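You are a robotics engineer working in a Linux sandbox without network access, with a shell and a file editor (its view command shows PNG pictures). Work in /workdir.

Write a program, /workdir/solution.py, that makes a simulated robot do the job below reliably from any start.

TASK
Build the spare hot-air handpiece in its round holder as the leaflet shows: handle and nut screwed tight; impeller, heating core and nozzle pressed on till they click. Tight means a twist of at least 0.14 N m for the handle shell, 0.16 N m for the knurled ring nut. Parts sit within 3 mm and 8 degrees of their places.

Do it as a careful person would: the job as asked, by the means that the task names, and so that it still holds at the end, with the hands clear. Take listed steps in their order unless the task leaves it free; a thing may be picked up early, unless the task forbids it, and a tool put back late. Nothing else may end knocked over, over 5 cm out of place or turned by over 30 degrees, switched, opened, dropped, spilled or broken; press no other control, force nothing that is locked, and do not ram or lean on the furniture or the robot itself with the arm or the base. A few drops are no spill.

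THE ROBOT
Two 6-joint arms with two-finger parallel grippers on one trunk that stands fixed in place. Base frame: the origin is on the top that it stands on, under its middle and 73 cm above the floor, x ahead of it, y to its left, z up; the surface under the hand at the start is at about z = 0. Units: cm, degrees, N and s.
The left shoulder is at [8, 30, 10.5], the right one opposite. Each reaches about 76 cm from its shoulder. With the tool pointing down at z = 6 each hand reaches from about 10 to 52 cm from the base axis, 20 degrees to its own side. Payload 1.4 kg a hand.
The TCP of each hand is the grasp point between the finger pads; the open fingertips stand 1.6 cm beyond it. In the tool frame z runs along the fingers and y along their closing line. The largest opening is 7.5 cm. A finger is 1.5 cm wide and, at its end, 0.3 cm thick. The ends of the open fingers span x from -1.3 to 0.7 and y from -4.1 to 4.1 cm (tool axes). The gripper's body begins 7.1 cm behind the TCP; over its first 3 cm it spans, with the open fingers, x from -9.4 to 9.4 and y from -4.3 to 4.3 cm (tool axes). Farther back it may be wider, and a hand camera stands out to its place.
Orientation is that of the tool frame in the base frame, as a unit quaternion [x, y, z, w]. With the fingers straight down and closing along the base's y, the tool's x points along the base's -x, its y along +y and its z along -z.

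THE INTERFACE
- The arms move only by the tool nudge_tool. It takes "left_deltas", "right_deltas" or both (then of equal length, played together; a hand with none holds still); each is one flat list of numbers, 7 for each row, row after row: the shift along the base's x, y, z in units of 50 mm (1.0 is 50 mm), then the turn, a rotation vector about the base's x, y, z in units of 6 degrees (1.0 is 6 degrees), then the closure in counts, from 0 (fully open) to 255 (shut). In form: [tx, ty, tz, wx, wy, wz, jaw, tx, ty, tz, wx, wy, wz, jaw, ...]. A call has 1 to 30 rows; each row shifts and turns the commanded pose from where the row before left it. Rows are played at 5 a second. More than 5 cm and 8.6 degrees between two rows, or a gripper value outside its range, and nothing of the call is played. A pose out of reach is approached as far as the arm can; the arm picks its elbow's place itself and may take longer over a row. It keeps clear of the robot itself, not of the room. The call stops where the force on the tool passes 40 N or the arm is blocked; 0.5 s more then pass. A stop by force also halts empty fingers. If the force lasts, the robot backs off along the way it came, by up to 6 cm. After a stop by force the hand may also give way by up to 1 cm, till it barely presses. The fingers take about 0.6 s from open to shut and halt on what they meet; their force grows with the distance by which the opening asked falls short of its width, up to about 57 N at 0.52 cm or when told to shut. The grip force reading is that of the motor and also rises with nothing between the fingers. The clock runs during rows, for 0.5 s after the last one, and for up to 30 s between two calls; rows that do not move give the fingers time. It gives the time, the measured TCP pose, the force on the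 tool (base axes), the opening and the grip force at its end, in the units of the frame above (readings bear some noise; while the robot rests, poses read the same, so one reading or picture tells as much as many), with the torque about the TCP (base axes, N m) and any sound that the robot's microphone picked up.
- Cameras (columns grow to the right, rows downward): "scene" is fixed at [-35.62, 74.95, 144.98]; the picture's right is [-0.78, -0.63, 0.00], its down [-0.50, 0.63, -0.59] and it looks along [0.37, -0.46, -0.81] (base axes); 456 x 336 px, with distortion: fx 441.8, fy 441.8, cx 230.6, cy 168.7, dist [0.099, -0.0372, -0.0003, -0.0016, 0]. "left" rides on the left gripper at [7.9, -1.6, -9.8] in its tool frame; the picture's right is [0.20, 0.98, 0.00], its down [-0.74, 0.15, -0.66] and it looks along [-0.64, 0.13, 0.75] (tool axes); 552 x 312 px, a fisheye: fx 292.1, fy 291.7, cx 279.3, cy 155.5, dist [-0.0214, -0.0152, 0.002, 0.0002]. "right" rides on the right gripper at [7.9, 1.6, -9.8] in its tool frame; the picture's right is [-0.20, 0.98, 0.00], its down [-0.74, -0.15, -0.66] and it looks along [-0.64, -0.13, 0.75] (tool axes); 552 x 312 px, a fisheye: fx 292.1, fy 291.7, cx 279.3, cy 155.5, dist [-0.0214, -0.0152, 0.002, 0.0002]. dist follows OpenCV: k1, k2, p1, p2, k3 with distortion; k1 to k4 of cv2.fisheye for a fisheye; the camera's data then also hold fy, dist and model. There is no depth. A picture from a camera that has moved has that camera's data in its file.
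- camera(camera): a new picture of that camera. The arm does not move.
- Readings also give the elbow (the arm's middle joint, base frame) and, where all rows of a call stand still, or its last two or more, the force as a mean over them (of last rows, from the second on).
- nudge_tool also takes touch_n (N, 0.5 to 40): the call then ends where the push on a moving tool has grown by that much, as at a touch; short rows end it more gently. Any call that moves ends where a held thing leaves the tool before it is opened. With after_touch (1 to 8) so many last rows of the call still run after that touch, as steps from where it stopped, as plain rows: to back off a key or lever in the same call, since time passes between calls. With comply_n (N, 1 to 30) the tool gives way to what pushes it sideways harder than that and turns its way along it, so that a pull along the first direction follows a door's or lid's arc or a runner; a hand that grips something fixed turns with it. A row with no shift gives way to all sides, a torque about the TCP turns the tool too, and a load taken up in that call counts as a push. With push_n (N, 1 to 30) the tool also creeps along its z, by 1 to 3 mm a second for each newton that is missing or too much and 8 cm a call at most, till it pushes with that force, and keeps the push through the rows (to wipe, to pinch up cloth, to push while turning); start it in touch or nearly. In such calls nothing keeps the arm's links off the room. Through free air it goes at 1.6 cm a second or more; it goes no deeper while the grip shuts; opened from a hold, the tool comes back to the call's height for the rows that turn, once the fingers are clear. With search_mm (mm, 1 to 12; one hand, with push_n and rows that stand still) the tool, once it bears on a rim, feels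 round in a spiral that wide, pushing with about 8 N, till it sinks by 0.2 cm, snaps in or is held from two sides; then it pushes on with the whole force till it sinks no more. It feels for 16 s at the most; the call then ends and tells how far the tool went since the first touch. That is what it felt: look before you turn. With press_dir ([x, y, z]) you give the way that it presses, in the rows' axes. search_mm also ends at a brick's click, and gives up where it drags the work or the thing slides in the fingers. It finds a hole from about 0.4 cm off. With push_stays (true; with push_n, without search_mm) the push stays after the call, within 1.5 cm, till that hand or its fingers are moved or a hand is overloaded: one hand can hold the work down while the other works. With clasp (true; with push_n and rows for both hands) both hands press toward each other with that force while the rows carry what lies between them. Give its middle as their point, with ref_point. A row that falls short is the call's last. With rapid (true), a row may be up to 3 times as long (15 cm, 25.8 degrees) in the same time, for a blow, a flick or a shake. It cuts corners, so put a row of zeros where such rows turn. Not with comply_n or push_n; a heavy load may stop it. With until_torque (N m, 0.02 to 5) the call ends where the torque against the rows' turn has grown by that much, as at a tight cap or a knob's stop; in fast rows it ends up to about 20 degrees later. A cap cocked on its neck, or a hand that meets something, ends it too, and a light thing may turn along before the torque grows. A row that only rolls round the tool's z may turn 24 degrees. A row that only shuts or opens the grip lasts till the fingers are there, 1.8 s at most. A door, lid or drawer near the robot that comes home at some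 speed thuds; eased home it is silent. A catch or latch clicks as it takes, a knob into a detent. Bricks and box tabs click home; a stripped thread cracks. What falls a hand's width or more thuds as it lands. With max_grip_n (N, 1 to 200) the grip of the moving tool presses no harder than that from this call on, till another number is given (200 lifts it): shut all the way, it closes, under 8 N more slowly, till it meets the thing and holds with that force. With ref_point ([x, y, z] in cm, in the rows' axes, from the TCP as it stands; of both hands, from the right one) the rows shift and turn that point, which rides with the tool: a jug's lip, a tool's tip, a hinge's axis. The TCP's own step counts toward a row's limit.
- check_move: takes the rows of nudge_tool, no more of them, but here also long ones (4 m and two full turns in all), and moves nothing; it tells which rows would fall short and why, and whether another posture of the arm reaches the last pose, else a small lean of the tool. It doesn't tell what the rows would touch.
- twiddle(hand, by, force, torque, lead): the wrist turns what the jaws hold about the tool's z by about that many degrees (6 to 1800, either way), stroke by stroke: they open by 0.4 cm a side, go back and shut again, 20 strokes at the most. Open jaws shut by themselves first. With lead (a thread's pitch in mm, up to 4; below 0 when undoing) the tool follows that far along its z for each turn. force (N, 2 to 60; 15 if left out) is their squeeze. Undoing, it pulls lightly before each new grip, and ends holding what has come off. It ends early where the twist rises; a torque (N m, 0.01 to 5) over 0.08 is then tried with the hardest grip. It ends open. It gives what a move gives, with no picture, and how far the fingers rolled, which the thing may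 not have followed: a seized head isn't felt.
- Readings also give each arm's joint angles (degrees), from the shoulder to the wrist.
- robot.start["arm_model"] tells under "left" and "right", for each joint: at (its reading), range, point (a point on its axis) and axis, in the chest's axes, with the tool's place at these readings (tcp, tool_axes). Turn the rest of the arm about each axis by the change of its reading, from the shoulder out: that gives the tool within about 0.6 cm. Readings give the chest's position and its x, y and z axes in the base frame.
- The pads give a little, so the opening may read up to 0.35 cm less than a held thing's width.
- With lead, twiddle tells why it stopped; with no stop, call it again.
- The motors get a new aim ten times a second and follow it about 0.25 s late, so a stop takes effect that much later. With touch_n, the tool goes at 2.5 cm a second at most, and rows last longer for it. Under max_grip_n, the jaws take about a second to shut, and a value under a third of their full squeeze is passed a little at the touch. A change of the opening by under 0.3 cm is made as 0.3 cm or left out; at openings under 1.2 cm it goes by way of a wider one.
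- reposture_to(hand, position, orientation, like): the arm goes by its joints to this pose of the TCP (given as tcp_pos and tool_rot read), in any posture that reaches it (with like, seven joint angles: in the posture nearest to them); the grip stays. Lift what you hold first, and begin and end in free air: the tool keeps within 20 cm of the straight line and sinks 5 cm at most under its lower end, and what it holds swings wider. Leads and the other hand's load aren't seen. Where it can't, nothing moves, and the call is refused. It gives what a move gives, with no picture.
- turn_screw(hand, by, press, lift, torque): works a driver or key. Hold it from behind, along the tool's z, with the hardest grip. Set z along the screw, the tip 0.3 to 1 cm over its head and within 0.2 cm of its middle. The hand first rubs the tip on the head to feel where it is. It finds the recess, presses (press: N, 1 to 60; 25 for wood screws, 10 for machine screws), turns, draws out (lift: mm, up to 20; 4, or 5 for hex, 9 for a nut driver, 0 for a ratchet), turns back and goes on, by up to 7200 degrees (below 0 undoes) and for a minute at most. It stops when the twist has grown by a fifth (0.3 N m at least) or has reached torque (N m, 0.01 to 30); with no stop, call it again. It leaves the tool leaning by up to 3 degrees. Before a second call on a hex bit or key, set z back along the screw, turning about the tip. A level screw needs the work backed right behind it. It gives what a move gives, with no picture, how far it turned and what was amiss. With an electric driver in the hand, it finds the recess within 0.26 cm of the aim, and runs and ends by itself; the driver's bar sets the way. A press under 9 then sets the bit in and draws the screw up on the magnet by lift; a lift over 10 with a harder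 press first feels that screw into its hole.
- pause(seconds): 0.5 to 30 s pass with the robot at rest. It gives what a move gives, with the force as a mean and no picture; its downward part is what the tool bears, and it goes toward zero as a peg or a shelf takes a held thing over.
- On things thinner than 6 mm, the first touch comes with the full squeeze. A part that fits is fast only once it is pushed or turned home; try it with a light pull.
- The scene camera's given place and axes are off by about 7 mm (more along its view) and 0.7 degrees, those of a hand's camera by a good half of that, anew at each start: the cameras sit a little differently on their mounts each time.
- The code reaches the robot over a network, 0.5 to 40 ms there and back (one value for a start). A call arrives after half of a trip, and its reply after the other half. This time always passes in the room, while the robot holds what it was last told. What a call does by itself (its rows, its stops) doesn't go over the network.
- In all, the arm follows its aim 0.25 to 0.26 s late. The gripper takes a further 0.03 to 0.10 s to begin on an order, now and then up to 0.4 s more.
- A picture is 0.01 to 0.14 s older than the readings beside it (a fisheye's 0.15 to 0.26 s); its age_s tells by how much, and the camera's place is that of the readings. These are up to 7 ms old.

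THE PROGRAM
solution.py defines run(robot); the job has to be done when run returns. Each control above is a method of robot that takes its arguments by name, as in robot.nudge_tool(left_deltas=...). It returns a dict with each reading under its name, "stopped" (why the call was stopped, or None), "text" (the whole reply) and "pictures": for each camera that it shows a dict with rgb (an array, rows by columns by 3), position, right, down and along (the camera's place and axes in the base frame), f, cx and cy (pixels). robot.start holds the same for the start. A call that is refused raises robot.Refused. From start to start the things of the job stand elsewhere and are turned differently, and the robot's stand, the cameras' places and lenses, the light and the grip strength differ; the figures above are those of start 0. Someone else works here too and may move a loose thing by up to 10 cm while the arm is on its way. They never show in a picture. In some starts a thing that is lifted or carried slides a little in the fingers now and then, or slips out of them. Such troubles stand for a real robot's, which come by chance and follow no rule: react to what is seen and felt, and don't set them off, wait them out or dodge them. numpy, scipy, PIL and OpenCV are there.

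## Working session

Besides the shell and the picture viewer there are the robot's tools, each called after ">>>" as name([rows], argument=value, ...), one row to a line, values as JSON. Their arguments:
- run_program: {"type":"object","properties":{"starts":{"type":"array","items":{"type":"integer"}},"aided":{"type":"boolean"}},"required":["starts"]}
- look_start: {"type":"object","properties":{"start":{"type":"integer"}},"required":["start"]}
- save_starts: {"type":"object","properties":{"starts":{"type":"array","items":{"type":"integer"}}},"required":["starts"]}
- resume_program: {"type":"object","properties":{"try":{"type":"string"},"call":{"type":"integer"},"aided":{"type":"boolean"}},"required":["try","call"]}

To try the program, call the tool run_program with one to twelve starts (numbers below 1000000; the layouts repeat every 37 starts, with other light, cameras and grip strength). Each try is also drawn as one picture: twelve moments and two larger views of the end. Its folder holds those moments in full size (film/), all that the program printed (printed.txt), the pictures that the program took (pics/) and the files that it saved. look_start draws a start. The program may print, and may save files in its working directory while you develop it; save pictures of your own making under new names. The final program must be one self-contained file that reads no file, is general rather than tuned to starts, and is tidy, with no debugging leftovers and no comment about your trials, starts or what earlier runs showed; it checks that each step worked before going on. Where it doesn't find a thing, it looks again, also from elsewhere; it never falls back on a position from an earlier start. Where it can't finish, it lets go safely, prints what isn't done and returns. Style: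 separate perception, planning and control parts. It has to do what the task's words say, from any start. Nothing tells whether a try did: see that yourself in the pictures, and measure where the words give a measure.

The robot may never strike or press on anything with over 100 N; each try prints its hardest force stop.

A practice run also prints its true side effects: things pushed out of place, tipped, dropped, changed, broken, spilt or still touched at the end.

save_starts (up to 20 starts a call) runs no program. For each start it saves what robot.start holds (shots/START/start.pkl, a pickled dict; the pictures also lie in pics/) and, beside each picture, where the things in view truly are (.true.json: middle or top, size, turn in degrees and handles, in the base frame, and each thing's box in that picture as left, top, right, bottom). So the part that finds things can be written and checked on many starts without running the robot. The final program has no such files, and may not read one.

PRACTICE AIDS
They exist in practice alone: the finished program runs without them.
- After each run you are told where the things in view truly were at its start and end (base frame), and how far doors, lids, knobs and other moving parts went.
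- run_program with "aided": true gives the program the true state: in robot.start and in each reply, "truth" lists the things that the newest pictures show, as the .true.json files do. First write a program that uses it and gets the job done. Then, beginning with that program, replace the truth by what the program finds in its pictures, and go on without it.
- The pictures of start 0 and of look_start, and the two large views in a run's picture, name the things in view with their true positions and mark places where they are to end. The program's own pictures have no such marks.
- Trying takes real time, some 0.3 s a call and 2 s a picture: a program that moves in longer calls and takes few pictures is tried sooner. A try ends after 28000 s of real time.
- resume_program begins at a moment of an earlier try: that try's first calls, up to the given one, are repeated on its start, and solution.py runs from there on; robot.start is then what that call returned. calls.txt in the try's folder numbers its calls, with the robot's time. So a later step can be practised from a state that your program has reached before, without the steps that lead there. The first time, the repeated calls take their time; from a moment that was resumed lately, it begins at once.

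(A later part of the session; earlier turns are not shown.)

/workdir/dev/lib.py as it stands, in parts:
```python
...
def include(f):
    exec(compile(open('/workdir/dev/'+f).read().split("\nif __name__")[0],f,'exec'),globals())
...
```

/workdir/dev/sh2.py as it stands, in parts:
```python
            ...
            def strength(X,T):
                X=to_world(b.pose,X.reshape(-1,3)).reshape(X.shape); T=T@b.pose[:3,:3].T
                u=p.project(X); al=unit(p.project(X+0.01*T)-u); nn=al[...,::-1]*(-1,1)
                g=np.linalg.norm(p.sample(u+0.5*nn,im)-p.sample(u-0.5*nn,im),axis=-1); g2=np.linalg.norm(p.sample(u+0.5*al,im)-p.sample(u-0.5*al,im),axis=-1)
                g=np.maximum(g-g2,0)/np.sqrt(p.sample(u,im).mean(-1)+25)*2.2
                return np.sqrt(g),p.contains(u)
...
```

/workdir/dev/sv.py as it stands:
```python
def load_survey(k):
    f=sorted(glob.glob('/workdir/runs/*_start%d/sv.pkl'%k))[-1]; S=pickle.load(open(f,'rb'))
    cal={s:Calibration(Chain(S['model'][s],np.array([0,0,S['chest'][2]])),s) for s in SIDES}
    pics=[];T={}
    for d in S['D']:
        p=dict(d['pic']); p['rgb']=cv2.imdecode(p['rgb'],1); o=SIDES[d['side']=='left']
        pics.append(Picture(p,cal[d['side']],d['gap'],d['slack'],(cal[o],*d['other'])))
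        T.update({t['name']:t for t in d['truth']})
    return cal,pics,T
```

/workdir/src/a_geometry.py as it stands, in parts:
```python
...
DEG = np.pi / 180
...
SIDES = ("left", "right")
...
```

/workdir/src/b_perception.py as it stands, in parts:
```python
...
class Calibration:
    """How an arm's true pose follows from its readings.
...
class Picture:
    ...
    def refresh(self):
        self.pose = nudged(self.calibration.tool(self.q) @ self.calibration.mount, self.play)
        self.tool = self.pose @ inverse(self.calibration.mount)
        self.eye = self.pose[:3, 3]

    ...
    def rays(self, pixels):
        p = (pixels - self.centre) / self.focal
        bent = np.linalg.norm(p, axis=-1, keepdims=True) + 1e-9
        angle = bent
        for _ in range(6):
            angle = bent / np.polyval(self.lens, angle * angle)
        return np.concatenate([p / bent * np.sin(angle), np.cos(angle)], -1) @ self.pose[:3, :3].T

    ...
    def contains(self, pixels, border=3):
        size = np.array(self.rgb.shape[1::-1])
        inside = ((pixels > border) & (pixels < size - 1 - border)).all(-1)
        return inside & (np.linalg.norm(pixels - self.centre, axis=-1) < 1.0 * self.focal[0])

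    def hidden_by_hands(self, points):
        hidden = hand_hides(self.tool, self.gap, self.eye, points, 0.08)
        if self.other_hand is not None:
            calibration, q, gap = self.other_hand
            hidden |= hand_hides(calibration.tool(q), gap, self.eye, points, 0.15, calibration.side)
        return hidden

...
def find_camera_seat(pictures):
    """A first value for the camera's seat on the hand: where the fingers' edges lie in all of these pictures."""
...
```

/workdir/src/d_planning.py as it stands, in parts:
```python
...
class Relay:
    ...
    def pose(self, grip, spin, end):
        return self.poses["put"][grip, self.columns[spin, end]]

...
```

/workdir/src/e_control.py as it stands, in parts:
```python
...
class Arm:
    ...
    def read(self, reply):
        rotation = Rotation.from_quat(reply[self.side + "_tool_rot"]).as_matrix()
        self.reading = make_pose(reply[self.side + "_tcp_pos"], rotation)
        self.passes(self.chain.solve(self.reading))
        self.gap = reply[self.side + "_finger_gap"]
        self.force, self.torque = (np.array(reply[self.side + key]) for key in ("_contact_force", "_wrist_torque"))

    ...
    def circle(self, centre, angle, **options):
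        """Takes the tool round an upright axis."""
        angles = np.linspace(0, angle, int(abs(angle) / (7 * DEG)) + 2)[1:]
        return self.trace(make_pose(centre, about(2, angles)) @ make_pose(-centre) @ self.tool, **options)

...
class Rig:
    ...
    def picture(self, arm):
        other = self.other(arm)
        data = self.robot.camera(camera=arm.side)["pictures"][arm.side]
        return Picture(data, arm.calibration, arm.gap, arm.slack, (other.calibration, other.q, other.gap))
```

View /workdir/view/a.png

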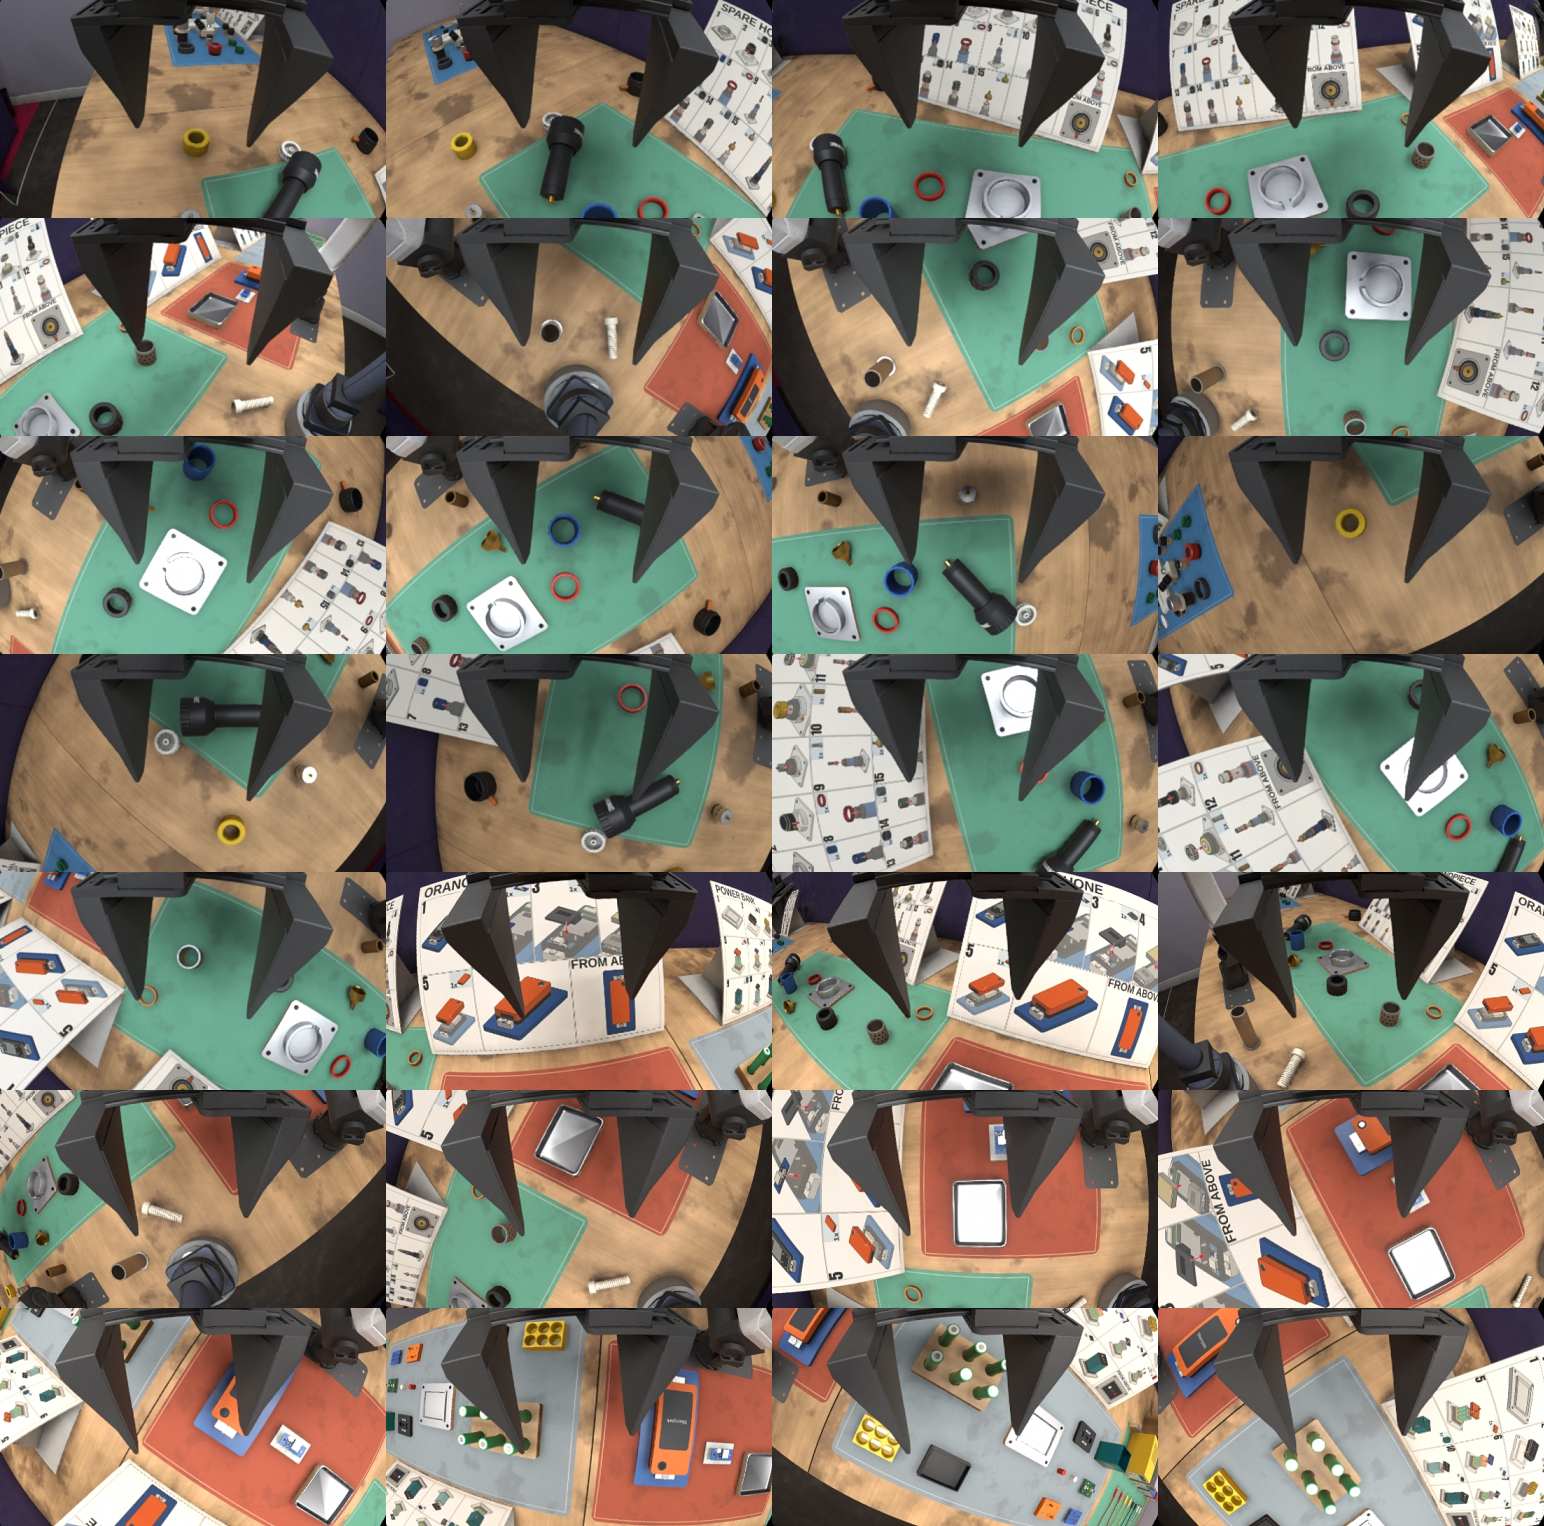

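>>> run_program(starts=[0,2,3,4,5,8,10,12,14,16], aided=true)

```text
start 0: the program ran to its end; ended at 95 s after 75 calls; force stops 0; side effects: none; picture: runs/029_start0/film.png
truly, at the start (base frame, cm): blower drum middle [13.0, 15.9, 2.0], turned 21.0 degrees; blower motor middle [29.8, 1.2, 2.6], turned -61.0 degrees; yellow damper ring middle [24.5, 24.3, 1.4], turned -28.0 degrees; blue grip sleeve middle [21.4, 15.4, 2.5], turned -143.0 degrees; red trim ring middle [36.3, 26.1, 0.6], turned -143.0 degrees; mica sleeve middle [19.6, -37.4, 2.5], turned -176.0 degrees; steel barrel middle [20.9, -7.7, 3.7], turned 54.0 degrees; orange insulating ring middle [25.5, -13.9, 0.4], turned -173.0 degrees; perforated heat guard middle [44.6, -15.0, 1.6], turned -43.0 degrees; white impeller middle [40.2, 18.6, 0.7], turned 34.0 degrees; handle shell middle [40.7, -2.6, 2.3], turned -96.0 degrees; ceramic heating core middle [20.0, -1.5, 0.9], turned 19.0 degrees; knurled ring nut middle [36.8, -19.7, 1.4], turned -105.0 degrees; brass nozzle middle [16.8, -18.9, 1.1], turned 75.0 degrees; scrap tray middle [26.5, -46.5, 0.9], turned -90.0 degrees; leaflet middle [49.4, -57.0, 13.3], turned -90.0 degrees
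truly, at the end (base frame, cm): blower drum middle [13.0, 15.9, 2.0], turned 21.0 degrees; blower motor middle [29.8, 1.2, 2.6], turned -61.0 degrees; yellow damper ring middle [24.5, 24.3, 1.4], turned -28.0 degrees; blue grip sleeve middle [21.4, 15.4, 2.5], turned -143.0 degrees; red trim ring middle [36.3, 26.1, 0.6], turned -143.0 degrees; mica sleeve middle [19.6, -37.4, 2.5], turned -176.0 degrees; steel barrel middle [20.9, -7.7, 3.7], turned 54.0 degrees; orange insulating ring middle [25.5, -13.9, 0.4], turned -173.0 degrees; perforated heat guard middle [44.6, -15.0, 1.6], turned -43.0 degrees; white impeller middle [40.2, 18.6, 0.7], turned 34.0 degrees; handle shell middle [40.7, -2.6, 2.3], turned -96.0 degrees; ceramic heating core middle [20.0, -1.5, 0.9], turned 19.0 degrees; knurled ring nut middle [36.8, -19.7, 1.4], turned -105.0 degrees; brass nozzle middle [16.8, -18.9, 1.1], turned 75.0 degrees; scrap tray middle [26.5, -46.5, 0.9], turned -90.0 degrees; new blue charging board middle [23.0, -57.5, 1.8], turned -90.0 degrees

start 2: the program ran to its end; ended at 98 s after 75 calls; force stops 0; side effects: none; picture: runs/029_start2/film.png
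truly, at the start (base frame, cm): blower drum middle [45.0, 26.5, 2.0], turned 13.0 degrees; blower motor middle [42.3, 35.3, 2.6], turned 116.0 degrees; yellow damper ring middle [34.3, 44.8, 1.4], turned -46.0 degrees; blue grip sleeve middle [41.2, 56.2, 2.5], turned -21.0 degrees; red trim ring middle [13.1, 49.0, 0.6], turned 153.0 degrees; steel barrel middle [7.7, 12.2, 3.7], turned -74.0 degrees; orange insulating ring middle [20.4, 23.6, 0.4], turned 160.0 degrees; perforated heat guard middle [15.4, 9.4, 1.6], turned -160.0 degrees; white impeller middle [36.7, 32.6, 0.7], turned -72.0 degrees; handle shell middle [24.6, 47.1, 2.3], turned 89.0 degrees; ceramic heating core middle [29.5, 35.7, 0.9], turned -27.0 degrees; knurled ring nut middle [28.2, -3.1, 1.4], turned -15.0 degrees; brass nozzle middle [36.9, 11.5, 1.1], turned -160.0 degrees; leaflet middle [49.4, -27.0, 13.3], turned -90.0 degrees; new blue charging board middle [23.0, -27.5, 1.8], turned -90.0 degrees; white rest block middle [23.0, -27.5, 0.7], turned -90.0 degrees
truly, at the end (base frame, cm): blower drum middle [45.0, 26.5, 2.0], turned 13.0 degrees; blower motor middle [42.3, 35.3, 2.6], turned 116.0 degrees; yellow damper ring middle [34.3, 44.8, 1.4], turned -46.0 degrees; blue grip sleeve middle [41.2, 56.2, 2.5], turned -21.0 degrees; red trim ring middle [13.1, 49.0, 0.6], turned 153.0 degrees; mica sleeve middle [21.0, 18.6, 2.5], turned 5.0 degrees; steel barrel middle [7.7, 12.2, 3.7], turned -74.0 degrees; orange insulating ring middle [20.4, 23.6, 0.4], turned 160.0 degrees; white impeller middle [36.7, 32.6, 0.7], turned -72.0 degrees; handle shell middle [24.6, 47.1, 2.3], turned 89.0 degrees; ceramic heating core middle [29.5, 35.7, 0.9], turned -27.0 degrees; knurled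 ring nut middle [28.2, -3.1, 1.4], turned -15.0 degrees; brass nozzle middle [36.9, 11.5, 1.1], turned -160.0 degrees; orange back cover middle [19.5, -37.5, 3.4], turned -90.0 degrees; new blue charging board middle [23.0, -27.5, 1.8], turned -90.0 degrees; white rest block middle [23.0, -27.5, 0.7], turned -90.0 degrees

start 3: the program ran to its end; ended at 95 s after 75 calls; force stops 0; side effects: none; picture: runs/029_start3/film.png
truly, at the start (base frame, cm): blower drum middle [32.8, 39.2, 2.0], turned 34.0 degrees; blower motor middle [31.3, 23.6, 2.6], turned -134.0 degrees; yellow damper ring middle [24.1, 12.4, 1.4], turned 128.0 degrees; blue grip sleeve middle [40.5, 20.4, 2.5], turned 6.0 degrees; red trim ring middle [16.0, 28.4, 0.6], turned 155.0 degrees; mica sleeve middle [23.4, -17.3, 2.5], turned -113.0 degrees; steel barrel middle [23.8, -0.8, 3.7], turned -62.0 degrees; orange insulating ring middle [35.6, -4.6, 0.4], turned 98.0 degrees; perforated heat guard middle [22.4, 21.1, 1.6], turned -135.0 degrees; white impeller middle [38.5, 48.4, 0.7], turned 85.0 degrees; handle shell middle [17.8, 38.9, 2.3], turned -152.0 degrees; ceramic heating core middle [34.5, 1.9, 0.9], turned 1.0 degrees; knurled ring nut middle [38.3, 6.7, 1.4], turned -84.0 degrees; brass nozzle middle [13.6, -7.4, 1.1], turned 123.0 degrees; leaflet middle [49.4, -37.0, 13.3], turned -90.0 degrees; scrap tray middle [26.5, -26.5, 0.9], turned -90.0 degrees
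truly, at the end (base frame, cm): blower drum middle [32.8, 39.2, 2.0], turned 34.0 degrees; blower motor middle [31.3, 23.6, 2.6], turned -134.0 degrees; yellow damper ring middle [24.1, 12.4, 1.4], turned 128.0 degrees; blue grip sleeve middle [40.5, 20.4, 2.5], turned 6.0 degrees; red trim ring middle [16.0, 28.4, 0.6], turned 155.0 degrees; steel barrel middle [23.8, -0.8, 3.7], turned -62.0 degrees; orange insulating ring middle [35.6, -4.6, 0.4], turned 98.0 degrees; perforated heat guard middle [22.4, 21.1, 1.6], turned -135.0 degrees; white impeller middle [38.5, 48.4, 0.7], turned 85.0 degrees; handle shell middle [17.8, 38.9, 2.3], turned -152.0 degrees; ceramic heating core middle [34.5, 1.9, 0.9], turned 1.0 degrees; knurled ring nut middle [38.3, 6.7, 1.4], turned -84.0 degrees; brass nozzle middle [13.6, -7.4, 1.1], turned 123.0 degrees; new blue charging board middle [23.0, -37.5, 1.8], turned -90.0 degrees; white rest block middle [23.0, -37.5, 0.7], turned -90.0 degrees; orange back cover middle [19.5, -47.5, 3.4], turned -90.0 degrees

start 4: the program ran to its end; ended at 96 s after 75 calls; force stops 0; side effects: none; picture: runs/029_start4/film.png
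truly, at the start (base frame, cm): blower drum middle [14.3, 51.2, 2.0], turned 18.0 degrees; blower motor middle [27.1, 48.3, 2.6], turned -64.0 degrees; yellow damper ring middle [25.2, 61.1, 1.4], turned 21.0 degrees; blue grip sleeve middle [16.3, 60.6, 2.5], turned 62.0 degrees; red trim ring middle [16.3, 40.0, 0.6], turned -54.0 degrees; mica sleeve middle [15.5, 21.5, 2.5], turned -162.0 degrees; steel barrel middle [29.9, 20.3, 3.7], turned 112.0 degrees; orange insulating ring middle [12.5, 4.2, 0.4], turned 148.0 degrees; perforated heat guard middle [23.3, 35.4, 1.6], turned 95.0 degrees; white impeller middle [41.0, 62.8, 0.7], turned 84.0 degrees; handle shell middle [42.4, 44.1, 6.6], turned -104.0 degrees; ceramic heating core middle [24.6, 27.9, 0.9], turned -133.0 degrees; knurled ring nut middle [43.0, 35.4, 1.4], turned 121.0 degrees; brass nozzle middle [29.6, 8.8, 1.1], turned -96.0 degrees; leaflet middle [49.6, -17.1, 13.3], turned -89.0 degrees; orange back cover middle [19.5, -27.5, 3.4], turned -90.0 degrees
truly, at the end (base frame, cm): blower drum middle [14.3, 51.2, 2.0], turned 18.0 degrees; blower motor middle [27.1, 48.3, 2.6], turned -64.0 degrees; yellow damper ring middle [25.2, 61.1, 1.4], turned 21.0 degrees; blue grip sleeve middle [16.3, 60.6, 2.5], turned 62.0 degrees; red trim ring middle [16.3, 40.0, 0.6], turned -54.0 degrees; mica sleeve middle [15.5, 21.5, 2.5], turned -162.0 degrees; steel barrel middle [29.9, 20.3, 3.7], turned 112.0 degrees; orange insulating ring middle [12.5, 4.2, 0.4], turned 148.0 degrees; perforated heat guard middle [23.3, 35.4, 1.6], turned 95.0 degrees; white impeller middle [41.0, 62.8, 0.7], turned 84.0 degrees; handle shell middle [42.4, 44.1, 6.6], turned -104.0 degrees; ceramic heating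 core middle [24.6, 27.9, 0.9], turned -133.0 degrees; knurled ring nut middle [43.0, 35.4, 1.4], turned 121.0 degrees; brass nozzle middle [29.6, 8.8, 1.1], turned -96.0 degrees; orange back cover middle [19.5, -27.5, 3.4], turned -90.0 degrees; green round cell middle [24.2, -49.6, 3.7], turned -90.0 degrees

start 5: the program ran to its end; ended at 95 s after 75 calls; force stops 0; side effects: none; picture: runs/029_start5/film.png
truly, at the start (base frame, cm): blower drum middle [58.9, 30.3, 2.0], turned 138.0 degrees; blower motor middle [23.6, 34.4, 2.6], turned 151.0 degrees; yellow damper ring middle [21.2, -1.2, 1.4], turned 39.0 degrees; blue grip sleeve middle [43.0, 28.6, 2.5], turned 50.0 degrees; red trim ring middle [31.6, -9.7, 0.6], turned -94.0 degrees; mica sleeve middle [41.8, -11.1, 2.5], turned -69.0 degrees; steel barrel middle [20.4, -25.4, 3.7], turned 91.0 degrees; orange insulating ring middle [34.7, -15.9, 0.4], turned -127.0 degrees; perforated heat guard middle [19.6, 14.4, 1.6], turned -166.0 degrees; white impeller middle [42.3, 8.3, 0.7], turned -28.0 degrees; handle shell middle [28.0, 21.2, 2.3], turned -86.0 degrees; ceramic heating core middle [24.2, -18.9, 0.9], turned -168.0 degrees; knurled ring nut middle [23.9, -10.0, 1.4], turned 152.0 degrees; brass nozzle middle [35.4, -24.1, 1.1], turned -5.0 degrees; scrap tray middle [26.5, -36.5, 0.9], turned -90.0 degrees; leaflet middle [49.4, -47.0, 13.3], turned -90.0 degrees
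truly, at the end (base frame, cm): blower drum middle [58.9, 30.3, 2.0], turned 138.0 degrees; blower motor middle [23.6, 34.4, 2.6], turned 151.0 degrees; yellow damper ring middle [21.2, -1.2, 1.4], turned 39.0 degrees; blue grip sleeve middle [43.0, 28.6, 2.5], turned 50.0 degrees; red trim ring middle [31.6, -9.7, 0.6], turned -94.0 degrees; mica sleeve middle [41.8, -11.1, 2.5], turned -69.0 degrees; steel barrel middle [20.4, -25.4, 3.7], turned 91.0 degrees; orange insulating ring middle [34.7, -15.9, 0.4], turned -127.0 degrees; perforated heat guard middle [19.6, 14.4, 1.6], turned -166.0 degrees; white impeller middle [42.3, 8.3, 0.7], turned -28.0 degrees; handle shell middle [28.0, 21.2, 2.3], turned -86.0 degrees; ceramic heating core middle [24.2, -18.9, 0.9], turned -168.0 degrees; knurled ring nut middle [23.9, -10.0, 1.4], turned 152.0 degrees; brass nozzle middle [35.4, -24.1, 1.1], turned -5.0 degrees; scrap tray middle [26.5, -36.5, 0.9], turned -90.0 degrees; new blue charging board middle [23.0, -47.5, 1.8], turned -90.0 degrees

start 8: the program ran to its end; ended at 96 s after 75 calls; force stops 0; side effects: none; picture: runs/029_start8/film.png
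truly, at the start (base frame, cm): blower drum middle [26.5, 40.0, 2.0], turned 129.0 degrees; blower motor middle [4.7, 42.7, 2.6], turned 17.0 degrees; yellow damper ring middle [15.0, 53.6, 1.4], turned -83.0 degrees; blue grip sleeve middle [32.7, 50.4, 2.5], turned 167.0 degrees; red trim ring middle [21.1, 27.3, 0.6], turned -137.0 degrees; mica sleeve middle [16.7, 8.4, 2.5], turned 84.0 degrees; steel barrel middle [23.9, 13.7, 3.7], turned -1.0 degrees; orange insulating ring middle [29.4, 15.1, 0.4], turned -12.0 degrees; perforated heat guard middle [42.0, 2.1, 1.6], turned -59.0 degrees; white impeller middle [43.1, 58.9, 0.7], turned 69.0 degrees; handle shell middle [42.1, 25.6, 2.6], turned -142.0 degrees; ceramic heating core middle [27.9, 8.5, 0.9], turned 17.0 degrees; knurled ring nut middle [6.5, 13.6, 1.4], turned 18.0 degrees; brass nozzle middle [27.5, 3.0, 1.1], turned -9.0 degrees; leaflet middle [49.4, -27.0, 13.3], turned -90.0 degrees; new blue charging board middle [23.0, -27.5, 1.8], turned -90.0 degrees
truly, at the end (base frame, cm): blower drum middle [26.5, 40.0, 2.0], turned 129.0 degrees; blower motor middle [4.7, 42.7, 2.6], turned 17.0 degrees; yellow damper ring middle [15.0, 53.6, 1.4], turned -83.0 degrees; blue grip sleeve middle [32.7, 50.4, 2.5], turned 167.0 degrees; red trim ring middle [21.1, 27.3, 0.6], turned -137.0 degrees; mica sleeve middle [16.7, 8.4, 2.5], turned 84.0 degrees; steel barrel middle [23.9, 13.7, 3.7], turned -1.0 degrees; orange insulating ring middle [29.4, 15.1, 0.4], turned -12.0 degrees; perforated heat guard middle [42.0, 2.1, 1.6], turned -59.0 degrees; white impeller middle [43.1, 58.9, 0.7], turned 69.0 degrees; handle shell middle [42.1, 25.6, 2.6], turned -142.0 degrees; ceramic heating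 core middle [27.9, 8.5, 0.9], turned 17.0 degrees; knurled ring nut middle [6.5, 13.6, 1.4], turned 18.0 degrees; brass nozzle middle [27.5, 3.0, 1.1], turned -9.0 degrees; orange back cover middle [19.5, -37.5, 3.4], turned -90.0 degrees; new blue charging board middle [23.0, -27.5, 1.8], turned -90.0 degrees

start 10: the program ran to its end; ended at 97 s after 75 calls; force stops 0; side effects: none; picture: runs/029_start10/film.png
truly, at the start (base frame, cm): blower drum middle [8.7, -14.2, 2.0], turned -152.0 degrees; blower motor middle [17.4, -0.9, 2.6], turned 134.0 degrees; yellow damper ring middle [19.4, 17.4, 1.4], turned 126.0 degrees; blue grip sleeve middle [34.8, 12.4, 2.5], turned 82.0 degrees; red trim ring middle [20.9, -9.5, 0.6], turned -16.0 degrees; mica sleeve middle [30.2, -12.9, 2.5], turned -18.0 degrees; steel barrel middle [43.6, -15.1, 3.7], turned 24.0 degrees; orange insulating ring middle [33.8, -24.1, 0.4], turned 101.0 degrees; perforated heat guard middle [28.3, -25.4, 1.6], turned -92.0 degrees; white impeller middle [32.6, 27.0, 0.7], turned 20.0 degrees; handle shell middle [49.4, 26.6, 2.3], turned 125.0 degrees; ceramic heating core middle [40.2, -2.8, 0.9], turned -118.0 degrees; knurled ring nut middle [43.0, -26.0, 1.4], turned -173.0 degrees; brass nozzle middle [35.5, -30.1, 1.1], turned 61.0 degrees; scrap tray middle [26.5, -46.5, 0.9], turned -90.0 degrees; leaflet middle [49.4, -57.0, 13.3], turned -90.0 degrees
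truly, at the end (base frame, cm): blower drum middle [8.7, -14.2, 2.0], turned -152.0 degrees; blower motor middle [17.4, -0.9, 2.6], turned 134.0 degrees; yellow damper ring middle [19.4, 17.4, 1.4], turned 126.0 degrees; blue grip sleeve middle [34.8, 12.4, 2.5], turned 82.0 degrees; red trim ring middle [20.9, -9.5, 0.6], turned -16.0 degrees; mica sleeve middle [30.2, -12.9, 2.5], turned -18.0 degrees; steel barrel middle [43.6, -15.1, 3.7], turned 24.0 degrees; orange insulating ring middle [33.8, -24.1, 0.4], turned 101.0 degrees; perforated heat guard middle [28.3, -25.4, 1.6], turned -92.0 degrees; white impeller middle [32.6, 27.0, 0.7], turned 20.0 degrees; handle shell middle [49.4, 26.6, 2.3], turned 125.0 degrees; ceramic heating core middle [40.2, -2.8, 0.9], turned -118.0 degrees; knurled ring nut middle [43.0, -26.0, 1.4], turned -173.0 degrees; brass nozzle middle [35.5, -30.1, 1.1], turned 61.0 degrees; scrap tray middle [26.5, -46.5, 0.9], turned -90.0 degrees; new blue charging board middle [23.0, -57.5, 1.8], turned -90.0 degrees

start 12: the program ran to its end; ended at 97 s after 75 calls; force stops 0; side effects: none; picture: runs/029_start12/film.png
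truly, at the start (base frame, cm): blower drum middle [33.1, 23.8, 2.0], turned 96.0 degrees; blower motor middle [15.6, 19.4, 2.6], turned 133.0 degrees; yellow damper ring middle [40.0, 13.3, 1.4], turned -10.0 degrees; blue grip sleeve middle [26.0, 12.8, 2.5], turned 58.0 degrees; red trim ring middle [32.6, 40.0, 0.6], turned 11.0 degrees; mica sleeve middle [43.0, 7.1, 2.5], turned 176.0 degrees; steel barrel middle [10.1, -15.8, 3.7], turned -138.0 degrees; orange insulating ring middle [42.7, 20.0, 0.4], turned -1.0 degrees; perforated heat guard middle [28.0, -3.3, 1.6], turned 73.0 degrees; white impeller middle [52.3, 32.4, 0.7], turned 121.0 degrees; handle shell middle [13.2, 8.6, 2.3], turned -16.0 degrees; ceramic heating core middle [16.5, -31.9, 0.9], turned -178.0 degrees; knurled ring nut middle [25.6, 2.7, 1.4], turned -2.0 degrees; brass nozzle middle [40.9, -13.3, 1.1], turned -42.0 degrees; scrap tray middle [26.5, -36.5, 0.9], turned -90.0 degrees; leaflet middle [49.4, -47.0, 13.3], turned -90.0 degrees
truly, at the end (base frame, cm): blower drum middle [33.1, 23.8, 2.0], turned 96.0 degrees; blower motor middle [15.6, 19.4, 2.6], turned 133.0 degrees; yellow damper ring middle [40.0, 13.3, 1.4], turned -10.0 degrees; blue grip sleeve middle [26.0, 12.8, 2.5], turned 58.0 degrees; red trim ring middle [32.6, 40.0, 0.6], turned 11.0 degrees; mica sleeve middle [43.0, 7.1, 2.5], turned 176.0 degrees; steel barrel middle [10.1, -15.8, 3.7], turned -138.0 degrees; orange insulating ring middle [42.7, 20.0, 0.4], turned -1.0 degrees; perforated heat guard middle [28.0, -3.3, 1.6], turned 73.0 degrees; white impeller middle [52.3, 32.4, 0.7], turned 121.0 degrees; handle shell middle [13.2, 8.6, 2.3], turned -16.0 degrees; ceramic heating core middle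 [16.5, -31.9, 0.9], turned -178.0 degrees; knurled ring nut middle [25.6, 2.7, 1.4], turned -2.0 degrees; brass nozzle middle [40.9, -13.3, 1.1], turned -42.0 degrees; scrap tray middle [26.5, -36.5, 0.9], turned -90.0 degrees; new blue charging board middle [23.0, -47.5, 1.8], turned -90.0 degrees

start 14: the program ran to its end; ended at 95 s after 75 calls; force stops 0; side effects: none; picture: runs/029_start14/film.png
truly, at the start (base frame, cm): blower drum middle [14.4, 11.7, 2.0], turned 44.0 degrees; blower motor middle [23.3, 15.9, 2.6], turned 25.0 degrees; yellow damper ring middle [24.2, 9.9, 1.4], turned -24.0 degrees; blue grip sleeve middle [25.1, -3.2, 2.5], turned -24.0 degrees; red trim ring middle [15.9, -0.5, 0.6], turned 154.0 degrees; mica sleeve middle [43.0, -15.1, 2.5], turned 62.0 degrees; steel barrel middle [35.0, -37.4, 3.7], turned 69.0 degrees; orange insulating ring middle [42.5, -8.7, 0.4], turned 0.0 degrees; perforated heat guard middle [5.0, -15.5, 1.6], turned -34.0 degrees; white impeller middle [44.7, 16.7, 0.7], turned -3.0 degrees; handle shell middle [32.1, 22.8, 2.3], turned -30.0 degrees; ceramic heating core middle [40.9, 5.0, 0.9], turned 39.0 degrees; knurled ring nut middle [17.2, -24.9, 1.4], turned -169.0 degrees; brass nozzle middle [28.4, -16.4, 1.1], turned -169.0 degrees; scrap tray middle [26.5, -46.5, 0.9], turned -90.0 degrees; leaflet middle [59.6, -9.7, 13.3], turned -91.0 degrees
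truly, at the end (base frame, cm): blower drum middle [14.4, 11.7, 2.0], turned 44.0 degrees; blower motor middle [23.3, 15.9, 2.6], turned 25.0 degrees; blue grip sleeve middle [25.1, -3.2, 2.5], turned -24.0 degrees; red trim ring middle [15.9, -0.5, 0.6], turned 154.0 degrees; mica sleeve middle [43.0, -15.1, 2.5], turned 62.0 degrees; steel barrel middle [35.0, -37.4, 3.7], turned 69.0 degrees; orange insulating ring middle [42.5, -8.7, 0.4], turned 0.0 degrees; perforated heat guard middle [5.0, -15.5, 1.6], turned -34.0 degrees; white impeller middle [44.7, 16.7, 0.7], turned -3.0 degrees; handle shell middle [32.1, 22.8, 2.3], turned -30.0 degrees; ceramic heating core middle [40.9, 5.0, 0.9], turned 39.0 degrees; knurled ring nut middle [17.2, -24.9, 1.4], turned -169.0 degrees; brass nozzle middle [28.4, -16.4, 1.1], turned -169.0 degrees; scrap tray middle [26.5, -46.5, 0.9], turned -90.0 degrees; new blue charging board middle [23.0, -57.5, 1.8], turned -90.0 degrees; white rest block middle [23.0, -57.5, 0.7], turned -90.0 degrees

start 16: the program ran to its end; ended at 95 s after 75 calls; force stops 0; side effects: none; picture: runs/029_start16/film.png
truly, at the start (base frame, cm): blower drum middle [20.8, -29.9, 2.0], turned -111.0 degrees; blower motor middle [32.5, -25.4, 2.6], turned -114.0 degrees; yellow damper ring middle [18.1, -7.4, 1.4], turned -28.0 degrees; blue grip sleeve middle [38.2, 15.6, 2.5], turned 71.0 degrees; red trim ring middle [36.1, 3.0, 0.6], turned 170.0 degrees; mica sleeve middle [25.3, -19.3, 2.5], turned -107.0 degrees; steel barrel middle [39.5, -29.4, 3.7], turned 148.0 degrees; orange insulating ring middle [37.8, -4.3, 0.4], turned -138.0 degrees; perforated heat guard middle [37.7, -15.8, 1.6], turned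 82.0 degrees; white impeller middle [14.0, 20.1, 0.7], turned -85.0 degrees; handle shell middle [11.6, 5.7, 2.3], turned -62.0 degrees; ceramic heating core middle [24.8, 6.8, 0.9], turned -22.0 degrees; knurled ring nut middle [25.9, -3.5, 1.4], turned 34.0 degrees; brass nozzle middle [19.0, -13.8, 1.1], turned 16.0 degrees; leaflet middle [53.9, -16.2, 13.3], turned -91.0 degrees; scrap tray middle [21.5, -51.5, 0.9], turned -90.0 degrees
truly, at the end (base frame, cm): blower drum middle [20.8, -29.9, 2.0], turned -111.0 degrees; blower motor middle [32.5, -25.4, 2.6], turned -114.0 degrees; yellow damper ring middle [18.1, -7.4, 1.4], turned -28.0 degrees; blue grip sleeve middle [38.2, 15.6, 2.5], turned 71.0 degrees; red trim ring middle [36.1, 3.0, 0.6], turned 170.0 degrees; mica sleeve middle [25.3, -19.3, 2.5], turned -107.0 degrees; steel barrel middle [39.5, -29.4, 3.7], turned 148.0 degrees; orange insulating ring middle [37.8, -4.3, 0.4], turned -138.0 degrees; perforated heat guard middle [37.7, -15.8, 1.6], turned 82.0 degrees; white impeller middle [14.0, 20.1, 0.7], turned -85.0 degrees; handle shell middle [11.6, 5.7, 2.3], turned -62.0 degrees; ceramic heating core middle [24.8, 6.8, 0.9], turned -22.0 degrees; knurled ring nut middle [25.9, -3.5, 1.4], turned 34.0 degrees; brass nozzle middle [19.0, -13.8, 1.1], turned 16.0 degrees; scrap tray middle [21.5, -51.5, 0.9], turned -90.0 degrees; new blue charging board middle [18.0, -62.5, 1.8], turned -90.0 degrees
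```

```bash
cd /workdir; tail -qn 1 runs/029*/log.txt
```

```text
done 95.0 54.096216917037964
done 96.8 52.65748167037964
done 96.9 54.27948331832886
done 94.8 52.9786171913147
done 95.0 52.79363203048706
done 97.5 53.017435789108276
done 94.9 54.29059720039368
done 95.8 54.61357831954956
done 95.2 50.261478900909424
done 95.8 53.62211465835571
```

```bash
cd /workdir; export OMP_NUM_THREADS=1 OPENBLAS_NUM_THREADS=1
cat > dev/t1.py <<'E'
exec(open('/workdir/dev/lib.py').read()); include('sv.py')
import time
def features(picture):
    size=picture.rgb.shape[1::-1]
    grey=cv2.cvtColor((255*(picture.rgb/255)**0.6).astype(np.uint8),cv2.COLOR_RGB2GRAY)
    points,codes=cv2.SIFT_create(800,contrastThreshold=0.012).detectAndCompute(grey,None)
    pixels=np.array([p.pt for p in points])
    keep=picture.contains(pixels,6)&~picture.hidden_by_hands(picture.eye+30*picture.rays(pixels))
    return pixels[keep],np.sqrt(codes[keep]/codes[keep].sum(1,keepdims=True))
def crossing(eyes,rays):
    """eyes, rays: (n,2,3)"""
    normal=np.cross(rays[:,0],rays[:,1]); base=eyes[:,1]-eyes[:,0]; sq=(normal**2).sum(1)+1e-9
    depths=np.stack([(np.cross(base,rays[:,1-i])*normal).sum(1)/sq for i in (0,1)],1)
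    return (eyes+depths[...,None]*rays).mean(1),(base*normal).sum(1)/np.sqrt(sq),depths,np.sqrt(sq)
def ties(pictures):
    F=[features(p) for p in pictures]; out=[]
    for i,j in itertools.combinations(range(len(pictures)),2):
        sim=F[i][1]@F[j][1].T; best=sim.argmax(1); two=-np.partition(-sim,1,axis=1)[:,:2]
        ok=(sim.argmax(0)[best]==np.arange(len(best)))&(1-two[:,0]<0.6*(1-two[:,1]))
        out+=[(i,j,*a,*b) for a,b in zip(F[i][0][ok],F[j][0][best[ok]])]
    out=np.array(out); return out[:,:2].astype(int),out[:,2:].reshape(-1,2,2)
def tie_cal(pics,cal):
    idx,pix=ties(pics)
    local=pics[0].rays(pix)*0
    for k,p in enumerate(pics): local[idx==k]=p.rays(pix[idx==k])@p.pose[:3,:3]
    C=list(cal.values())
    def cross(x,sel):
        for c,v in zip(C,x.reshape(2,-1)): c.values[:11]=v
        for p in pics: p.refresh()
        P=np.array([p.pose for p in pics])[idx[sel]]
        return crossing(P[...,:3,3],(P[...,:3,:3]@local[sel,...,None])[...,0])
    x=np.zeros(22); al=np.ones(len(idx),bool); sp=np.tile(Calibration.SPREAD[:11],2)
    for w in (3,1.5,0.7,0.3,0.15):
        pt,miss,dep,sin=cross(x,al)
        ok=(np.abs(miss)<3*w)&(dep>12).all(1)&(dep<60).all(1)&(sin>0.2)&(pt[:,2]>-4*w)
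        def res(x):
            pt,miss,dep,sin=cross(x,ok)
            return np.r_[np.arctan(miss/w),np.arctan(pt[:,2]*sin/w/0.7)*.5,x/sp*1.0]
        x=least_squares(res,x,x_scale=sp,max_nfev=8).x
        pt,miss,dep,sin=cross(x,al)
    ok&=np.abs(miss)<0.3
    return pt[ok],idx[ok],len(idx),np.median(np.abs(miss[ok]))
if __name__=='__main__':
  for k in map(int,sys.argv[1:]):
    cal,pics,T=load_survey(k); t=time.time()
    for s in SIDES: find_camera_seat([p for p in pics if p.calibration.side==s])
    pt,idx,n,med=tie_cal(pics,cal)
    print(k,'t%.1f'%(time.time()-t),n,len(pt),'med %.3f'%med,'L',(idx<17).all(1).sum(),'R',(idx>=17).all(1).sum(),'ground',(np.abs(pt[:,2])<.3).sum(),*[np.r_[c.values[:6]/DEG,c.values[6:9],c.values[9:11]/DEG].round(1) for c in cal.values()])
    im=np.zeros((700,1600,3),'u1')
    for p in pt: cv2.circle(im,(int(800-p[1]*9),int(650-p[0]*9)),2,(200,200,200) if abs(p[2])<.3 else (0,255,0) if p[2]<2 else (0,150,255) if p[2]<8 else (255,100,255),-1)
    cv2.imwrite('view/a.png',im)
    pickle.dump({s:c.values for s,c in cal.items()},open('dev/cal%d.pkl'%k,'wb'))
E
python3 dev/t1.py 1 4 16 7
```

```text
1 t12.2 12520 2661 med 0.094 L 755 R 901 ground 304 [ 0.9  0.4 -1.1  4.  -0.2 -2.7  0.4  0.3 -0.9  2.   2. ] [ 1.9 -0.6  0.3 -0.7 -2.5 -0.4 -0.4 -0.3 -2.7  2.2  1.6]
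4 t11.1 12274 2039 med 0.087 L 398 R 1020 ground 120 [-0.5 -1.2  0.5  0.7  1.7  4.4 -0.2  0.3 -4.1  0.7  1.9] [-0.7 -0.6  1.4  1.6  0.7  2.1  0.2 -0.3 -4.  -0.   1.8]
16 t11.3 12752 2138 med 0.092 L 332 R 1129 ground 136 [ 1.1  0.7  1.2  0.3 -3.7 -1.3  0.1 -0.1 -0.7  2.5  4.2] [-0.5 -0.9 -0.3  3.  -0.   2.2 -0.1  0.1 -5.2  2.5  3.5]
7 t11.9 13040 2264 med 0.110 L 619 R 996 ground 223 [ 0.8 -2.3  0.2  5.1 -0.7 -1.5  0.5  0.3 -7.3 -1.8  2.3] [ 2.6 -0.4  0.7 -1.5 -2.3  1.6 -0.5 -0.3 -3.2 -2.5  2.3]
```

View /workdir/view/a.png

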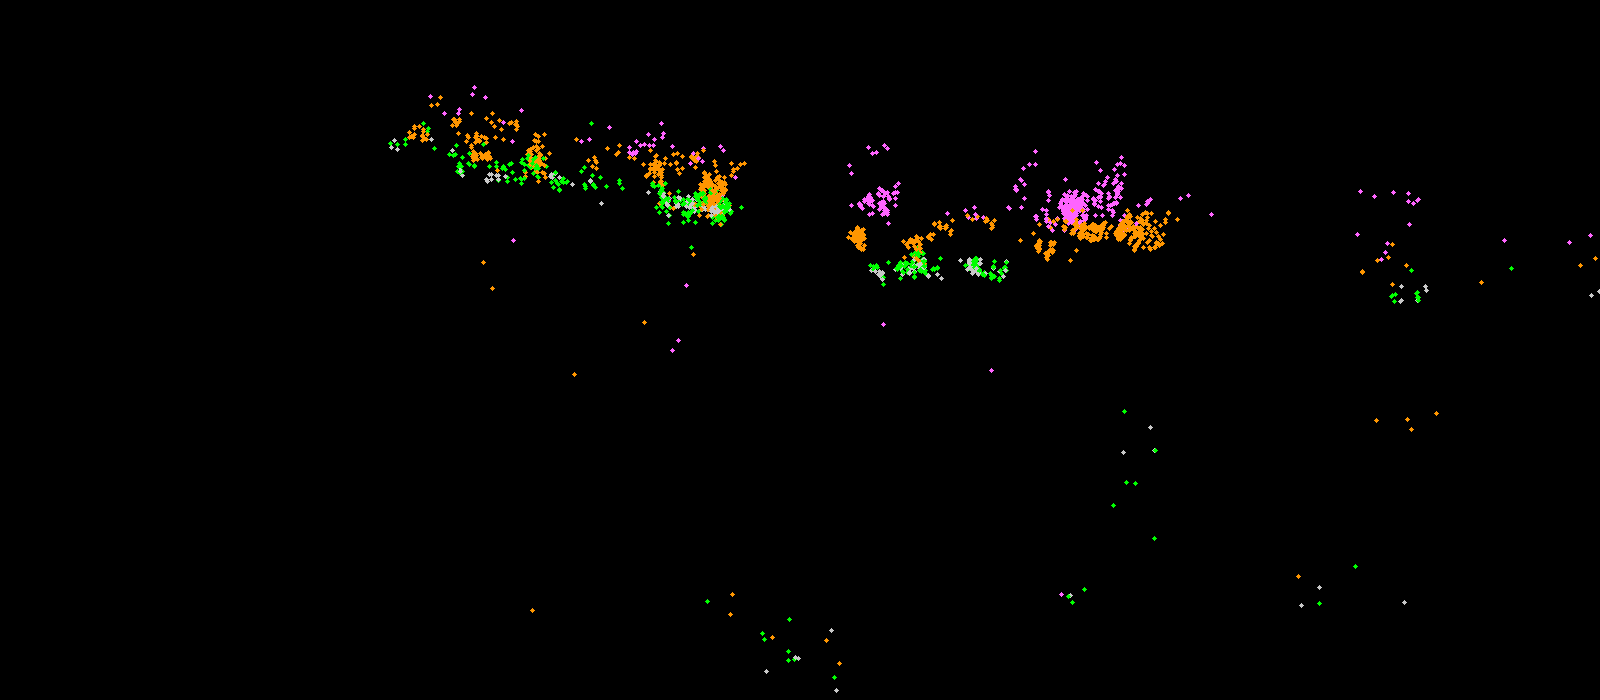

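```bash
cd /workdir; export OMP_NUM_THREADS=1 OPENBLAS_NUM_THREADS=1
python3 - <<'E'
s=open('dev/t1.py').read()
s=s.replace("""    points,codes=cv2.SIFT_create(800,contrastThreshold=0.012).detectAndCompute(grey,None)
    pixels=np.array([p.pt for p in points])
    keep=picture.contains(pixels,6)&~picture.hidden_by_hands(picture.eye+30*picture.rays(pixels))
""","""    points,codes=cv2.SIFT_create(contrastThreshold=0.004,edgeThreshold=15).detectAndCompute(grey,None)
    pixels=np.array([p.pt for p in points]); strength=np.array([p.response*p.size**.5 for p in points])
    keep=picture.contains(pixels,6)&~picture.hidden_by_hands(picture.eye+30*picture.rays(pixels))
    cell=(pixels//40)@(1,100)
    keep&=((cell[:,None]==cell)&(strength[:,None]<strength)).sum(1)<8
""")
s=s.replace("np.arctan(pt[:,2]*sin/w/0.7)*.5,x/sp*1.0]","np.arctan(pt[:,2]*sin/w/0.7)*.5*flat,x/sp*1.0]").replace("        def res(x):","        flat=((np.abs(pt[:,2])<2.5*max(w,.3))&(pt[:,0]<40)&(w<1))[ok]\n        def res(x):")
s=s.replace("(3,1.5,0.7,0.3,0.15)","(3,1.2,0.6,0.3,0.15)")
open('dev/t1.py','w').write(s)
E
python3 dev/t1.py 1 4 16 7
```

```text
1 t11.8 11121 3032 med 0.108 L 1183 R 997 ground 866 [ 1.   0.1 -0.3  3.3 -0.2 -2.7  0.4 -0.1 -0.3  0.1 -0.7] [ 1.5 -0.2  0.4 -0.9 -2.5 -0.3 -0.4  0.1  0.1 -0.2 -1. ]
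4 t11.7 10165 2237 med 0.109 L 544 R 1118 ground 513 [-0.9 -1.   0.5  0.8  1.7  4.5 -0.2  0.2  0.4 -0.2  0.1] [-0.6 -0.4  0.4  2.3  0.6  2.   0.2 -0.2  0.5 -0.6  0. ]
16 t12.6 10894 2353 med 0.109 L 702 R 1093 ground 458 [ 0.9  0.7  0.   1.3 -3.6 -1.1  0.1  0.2  0.4  0.3 -0.4] [-0.5 -0.7 -0.5  2.8 -0.   2.2 -0.1 -0.2 -0.8  0.1 -0.6]
7 t11.8 11303 2513 med 0.109 L 885 R 1062 ground 614 [ 0.9 -0.1 -1.3  5.2 -0.2 -1.1  0.4 -0.1 -0.3  0.3 -0. ] [ 1.8  0.1 -0.3 -0.8 -2.3  1.6 -0.4  0.1  0.4 -0.2 -0.5]
```

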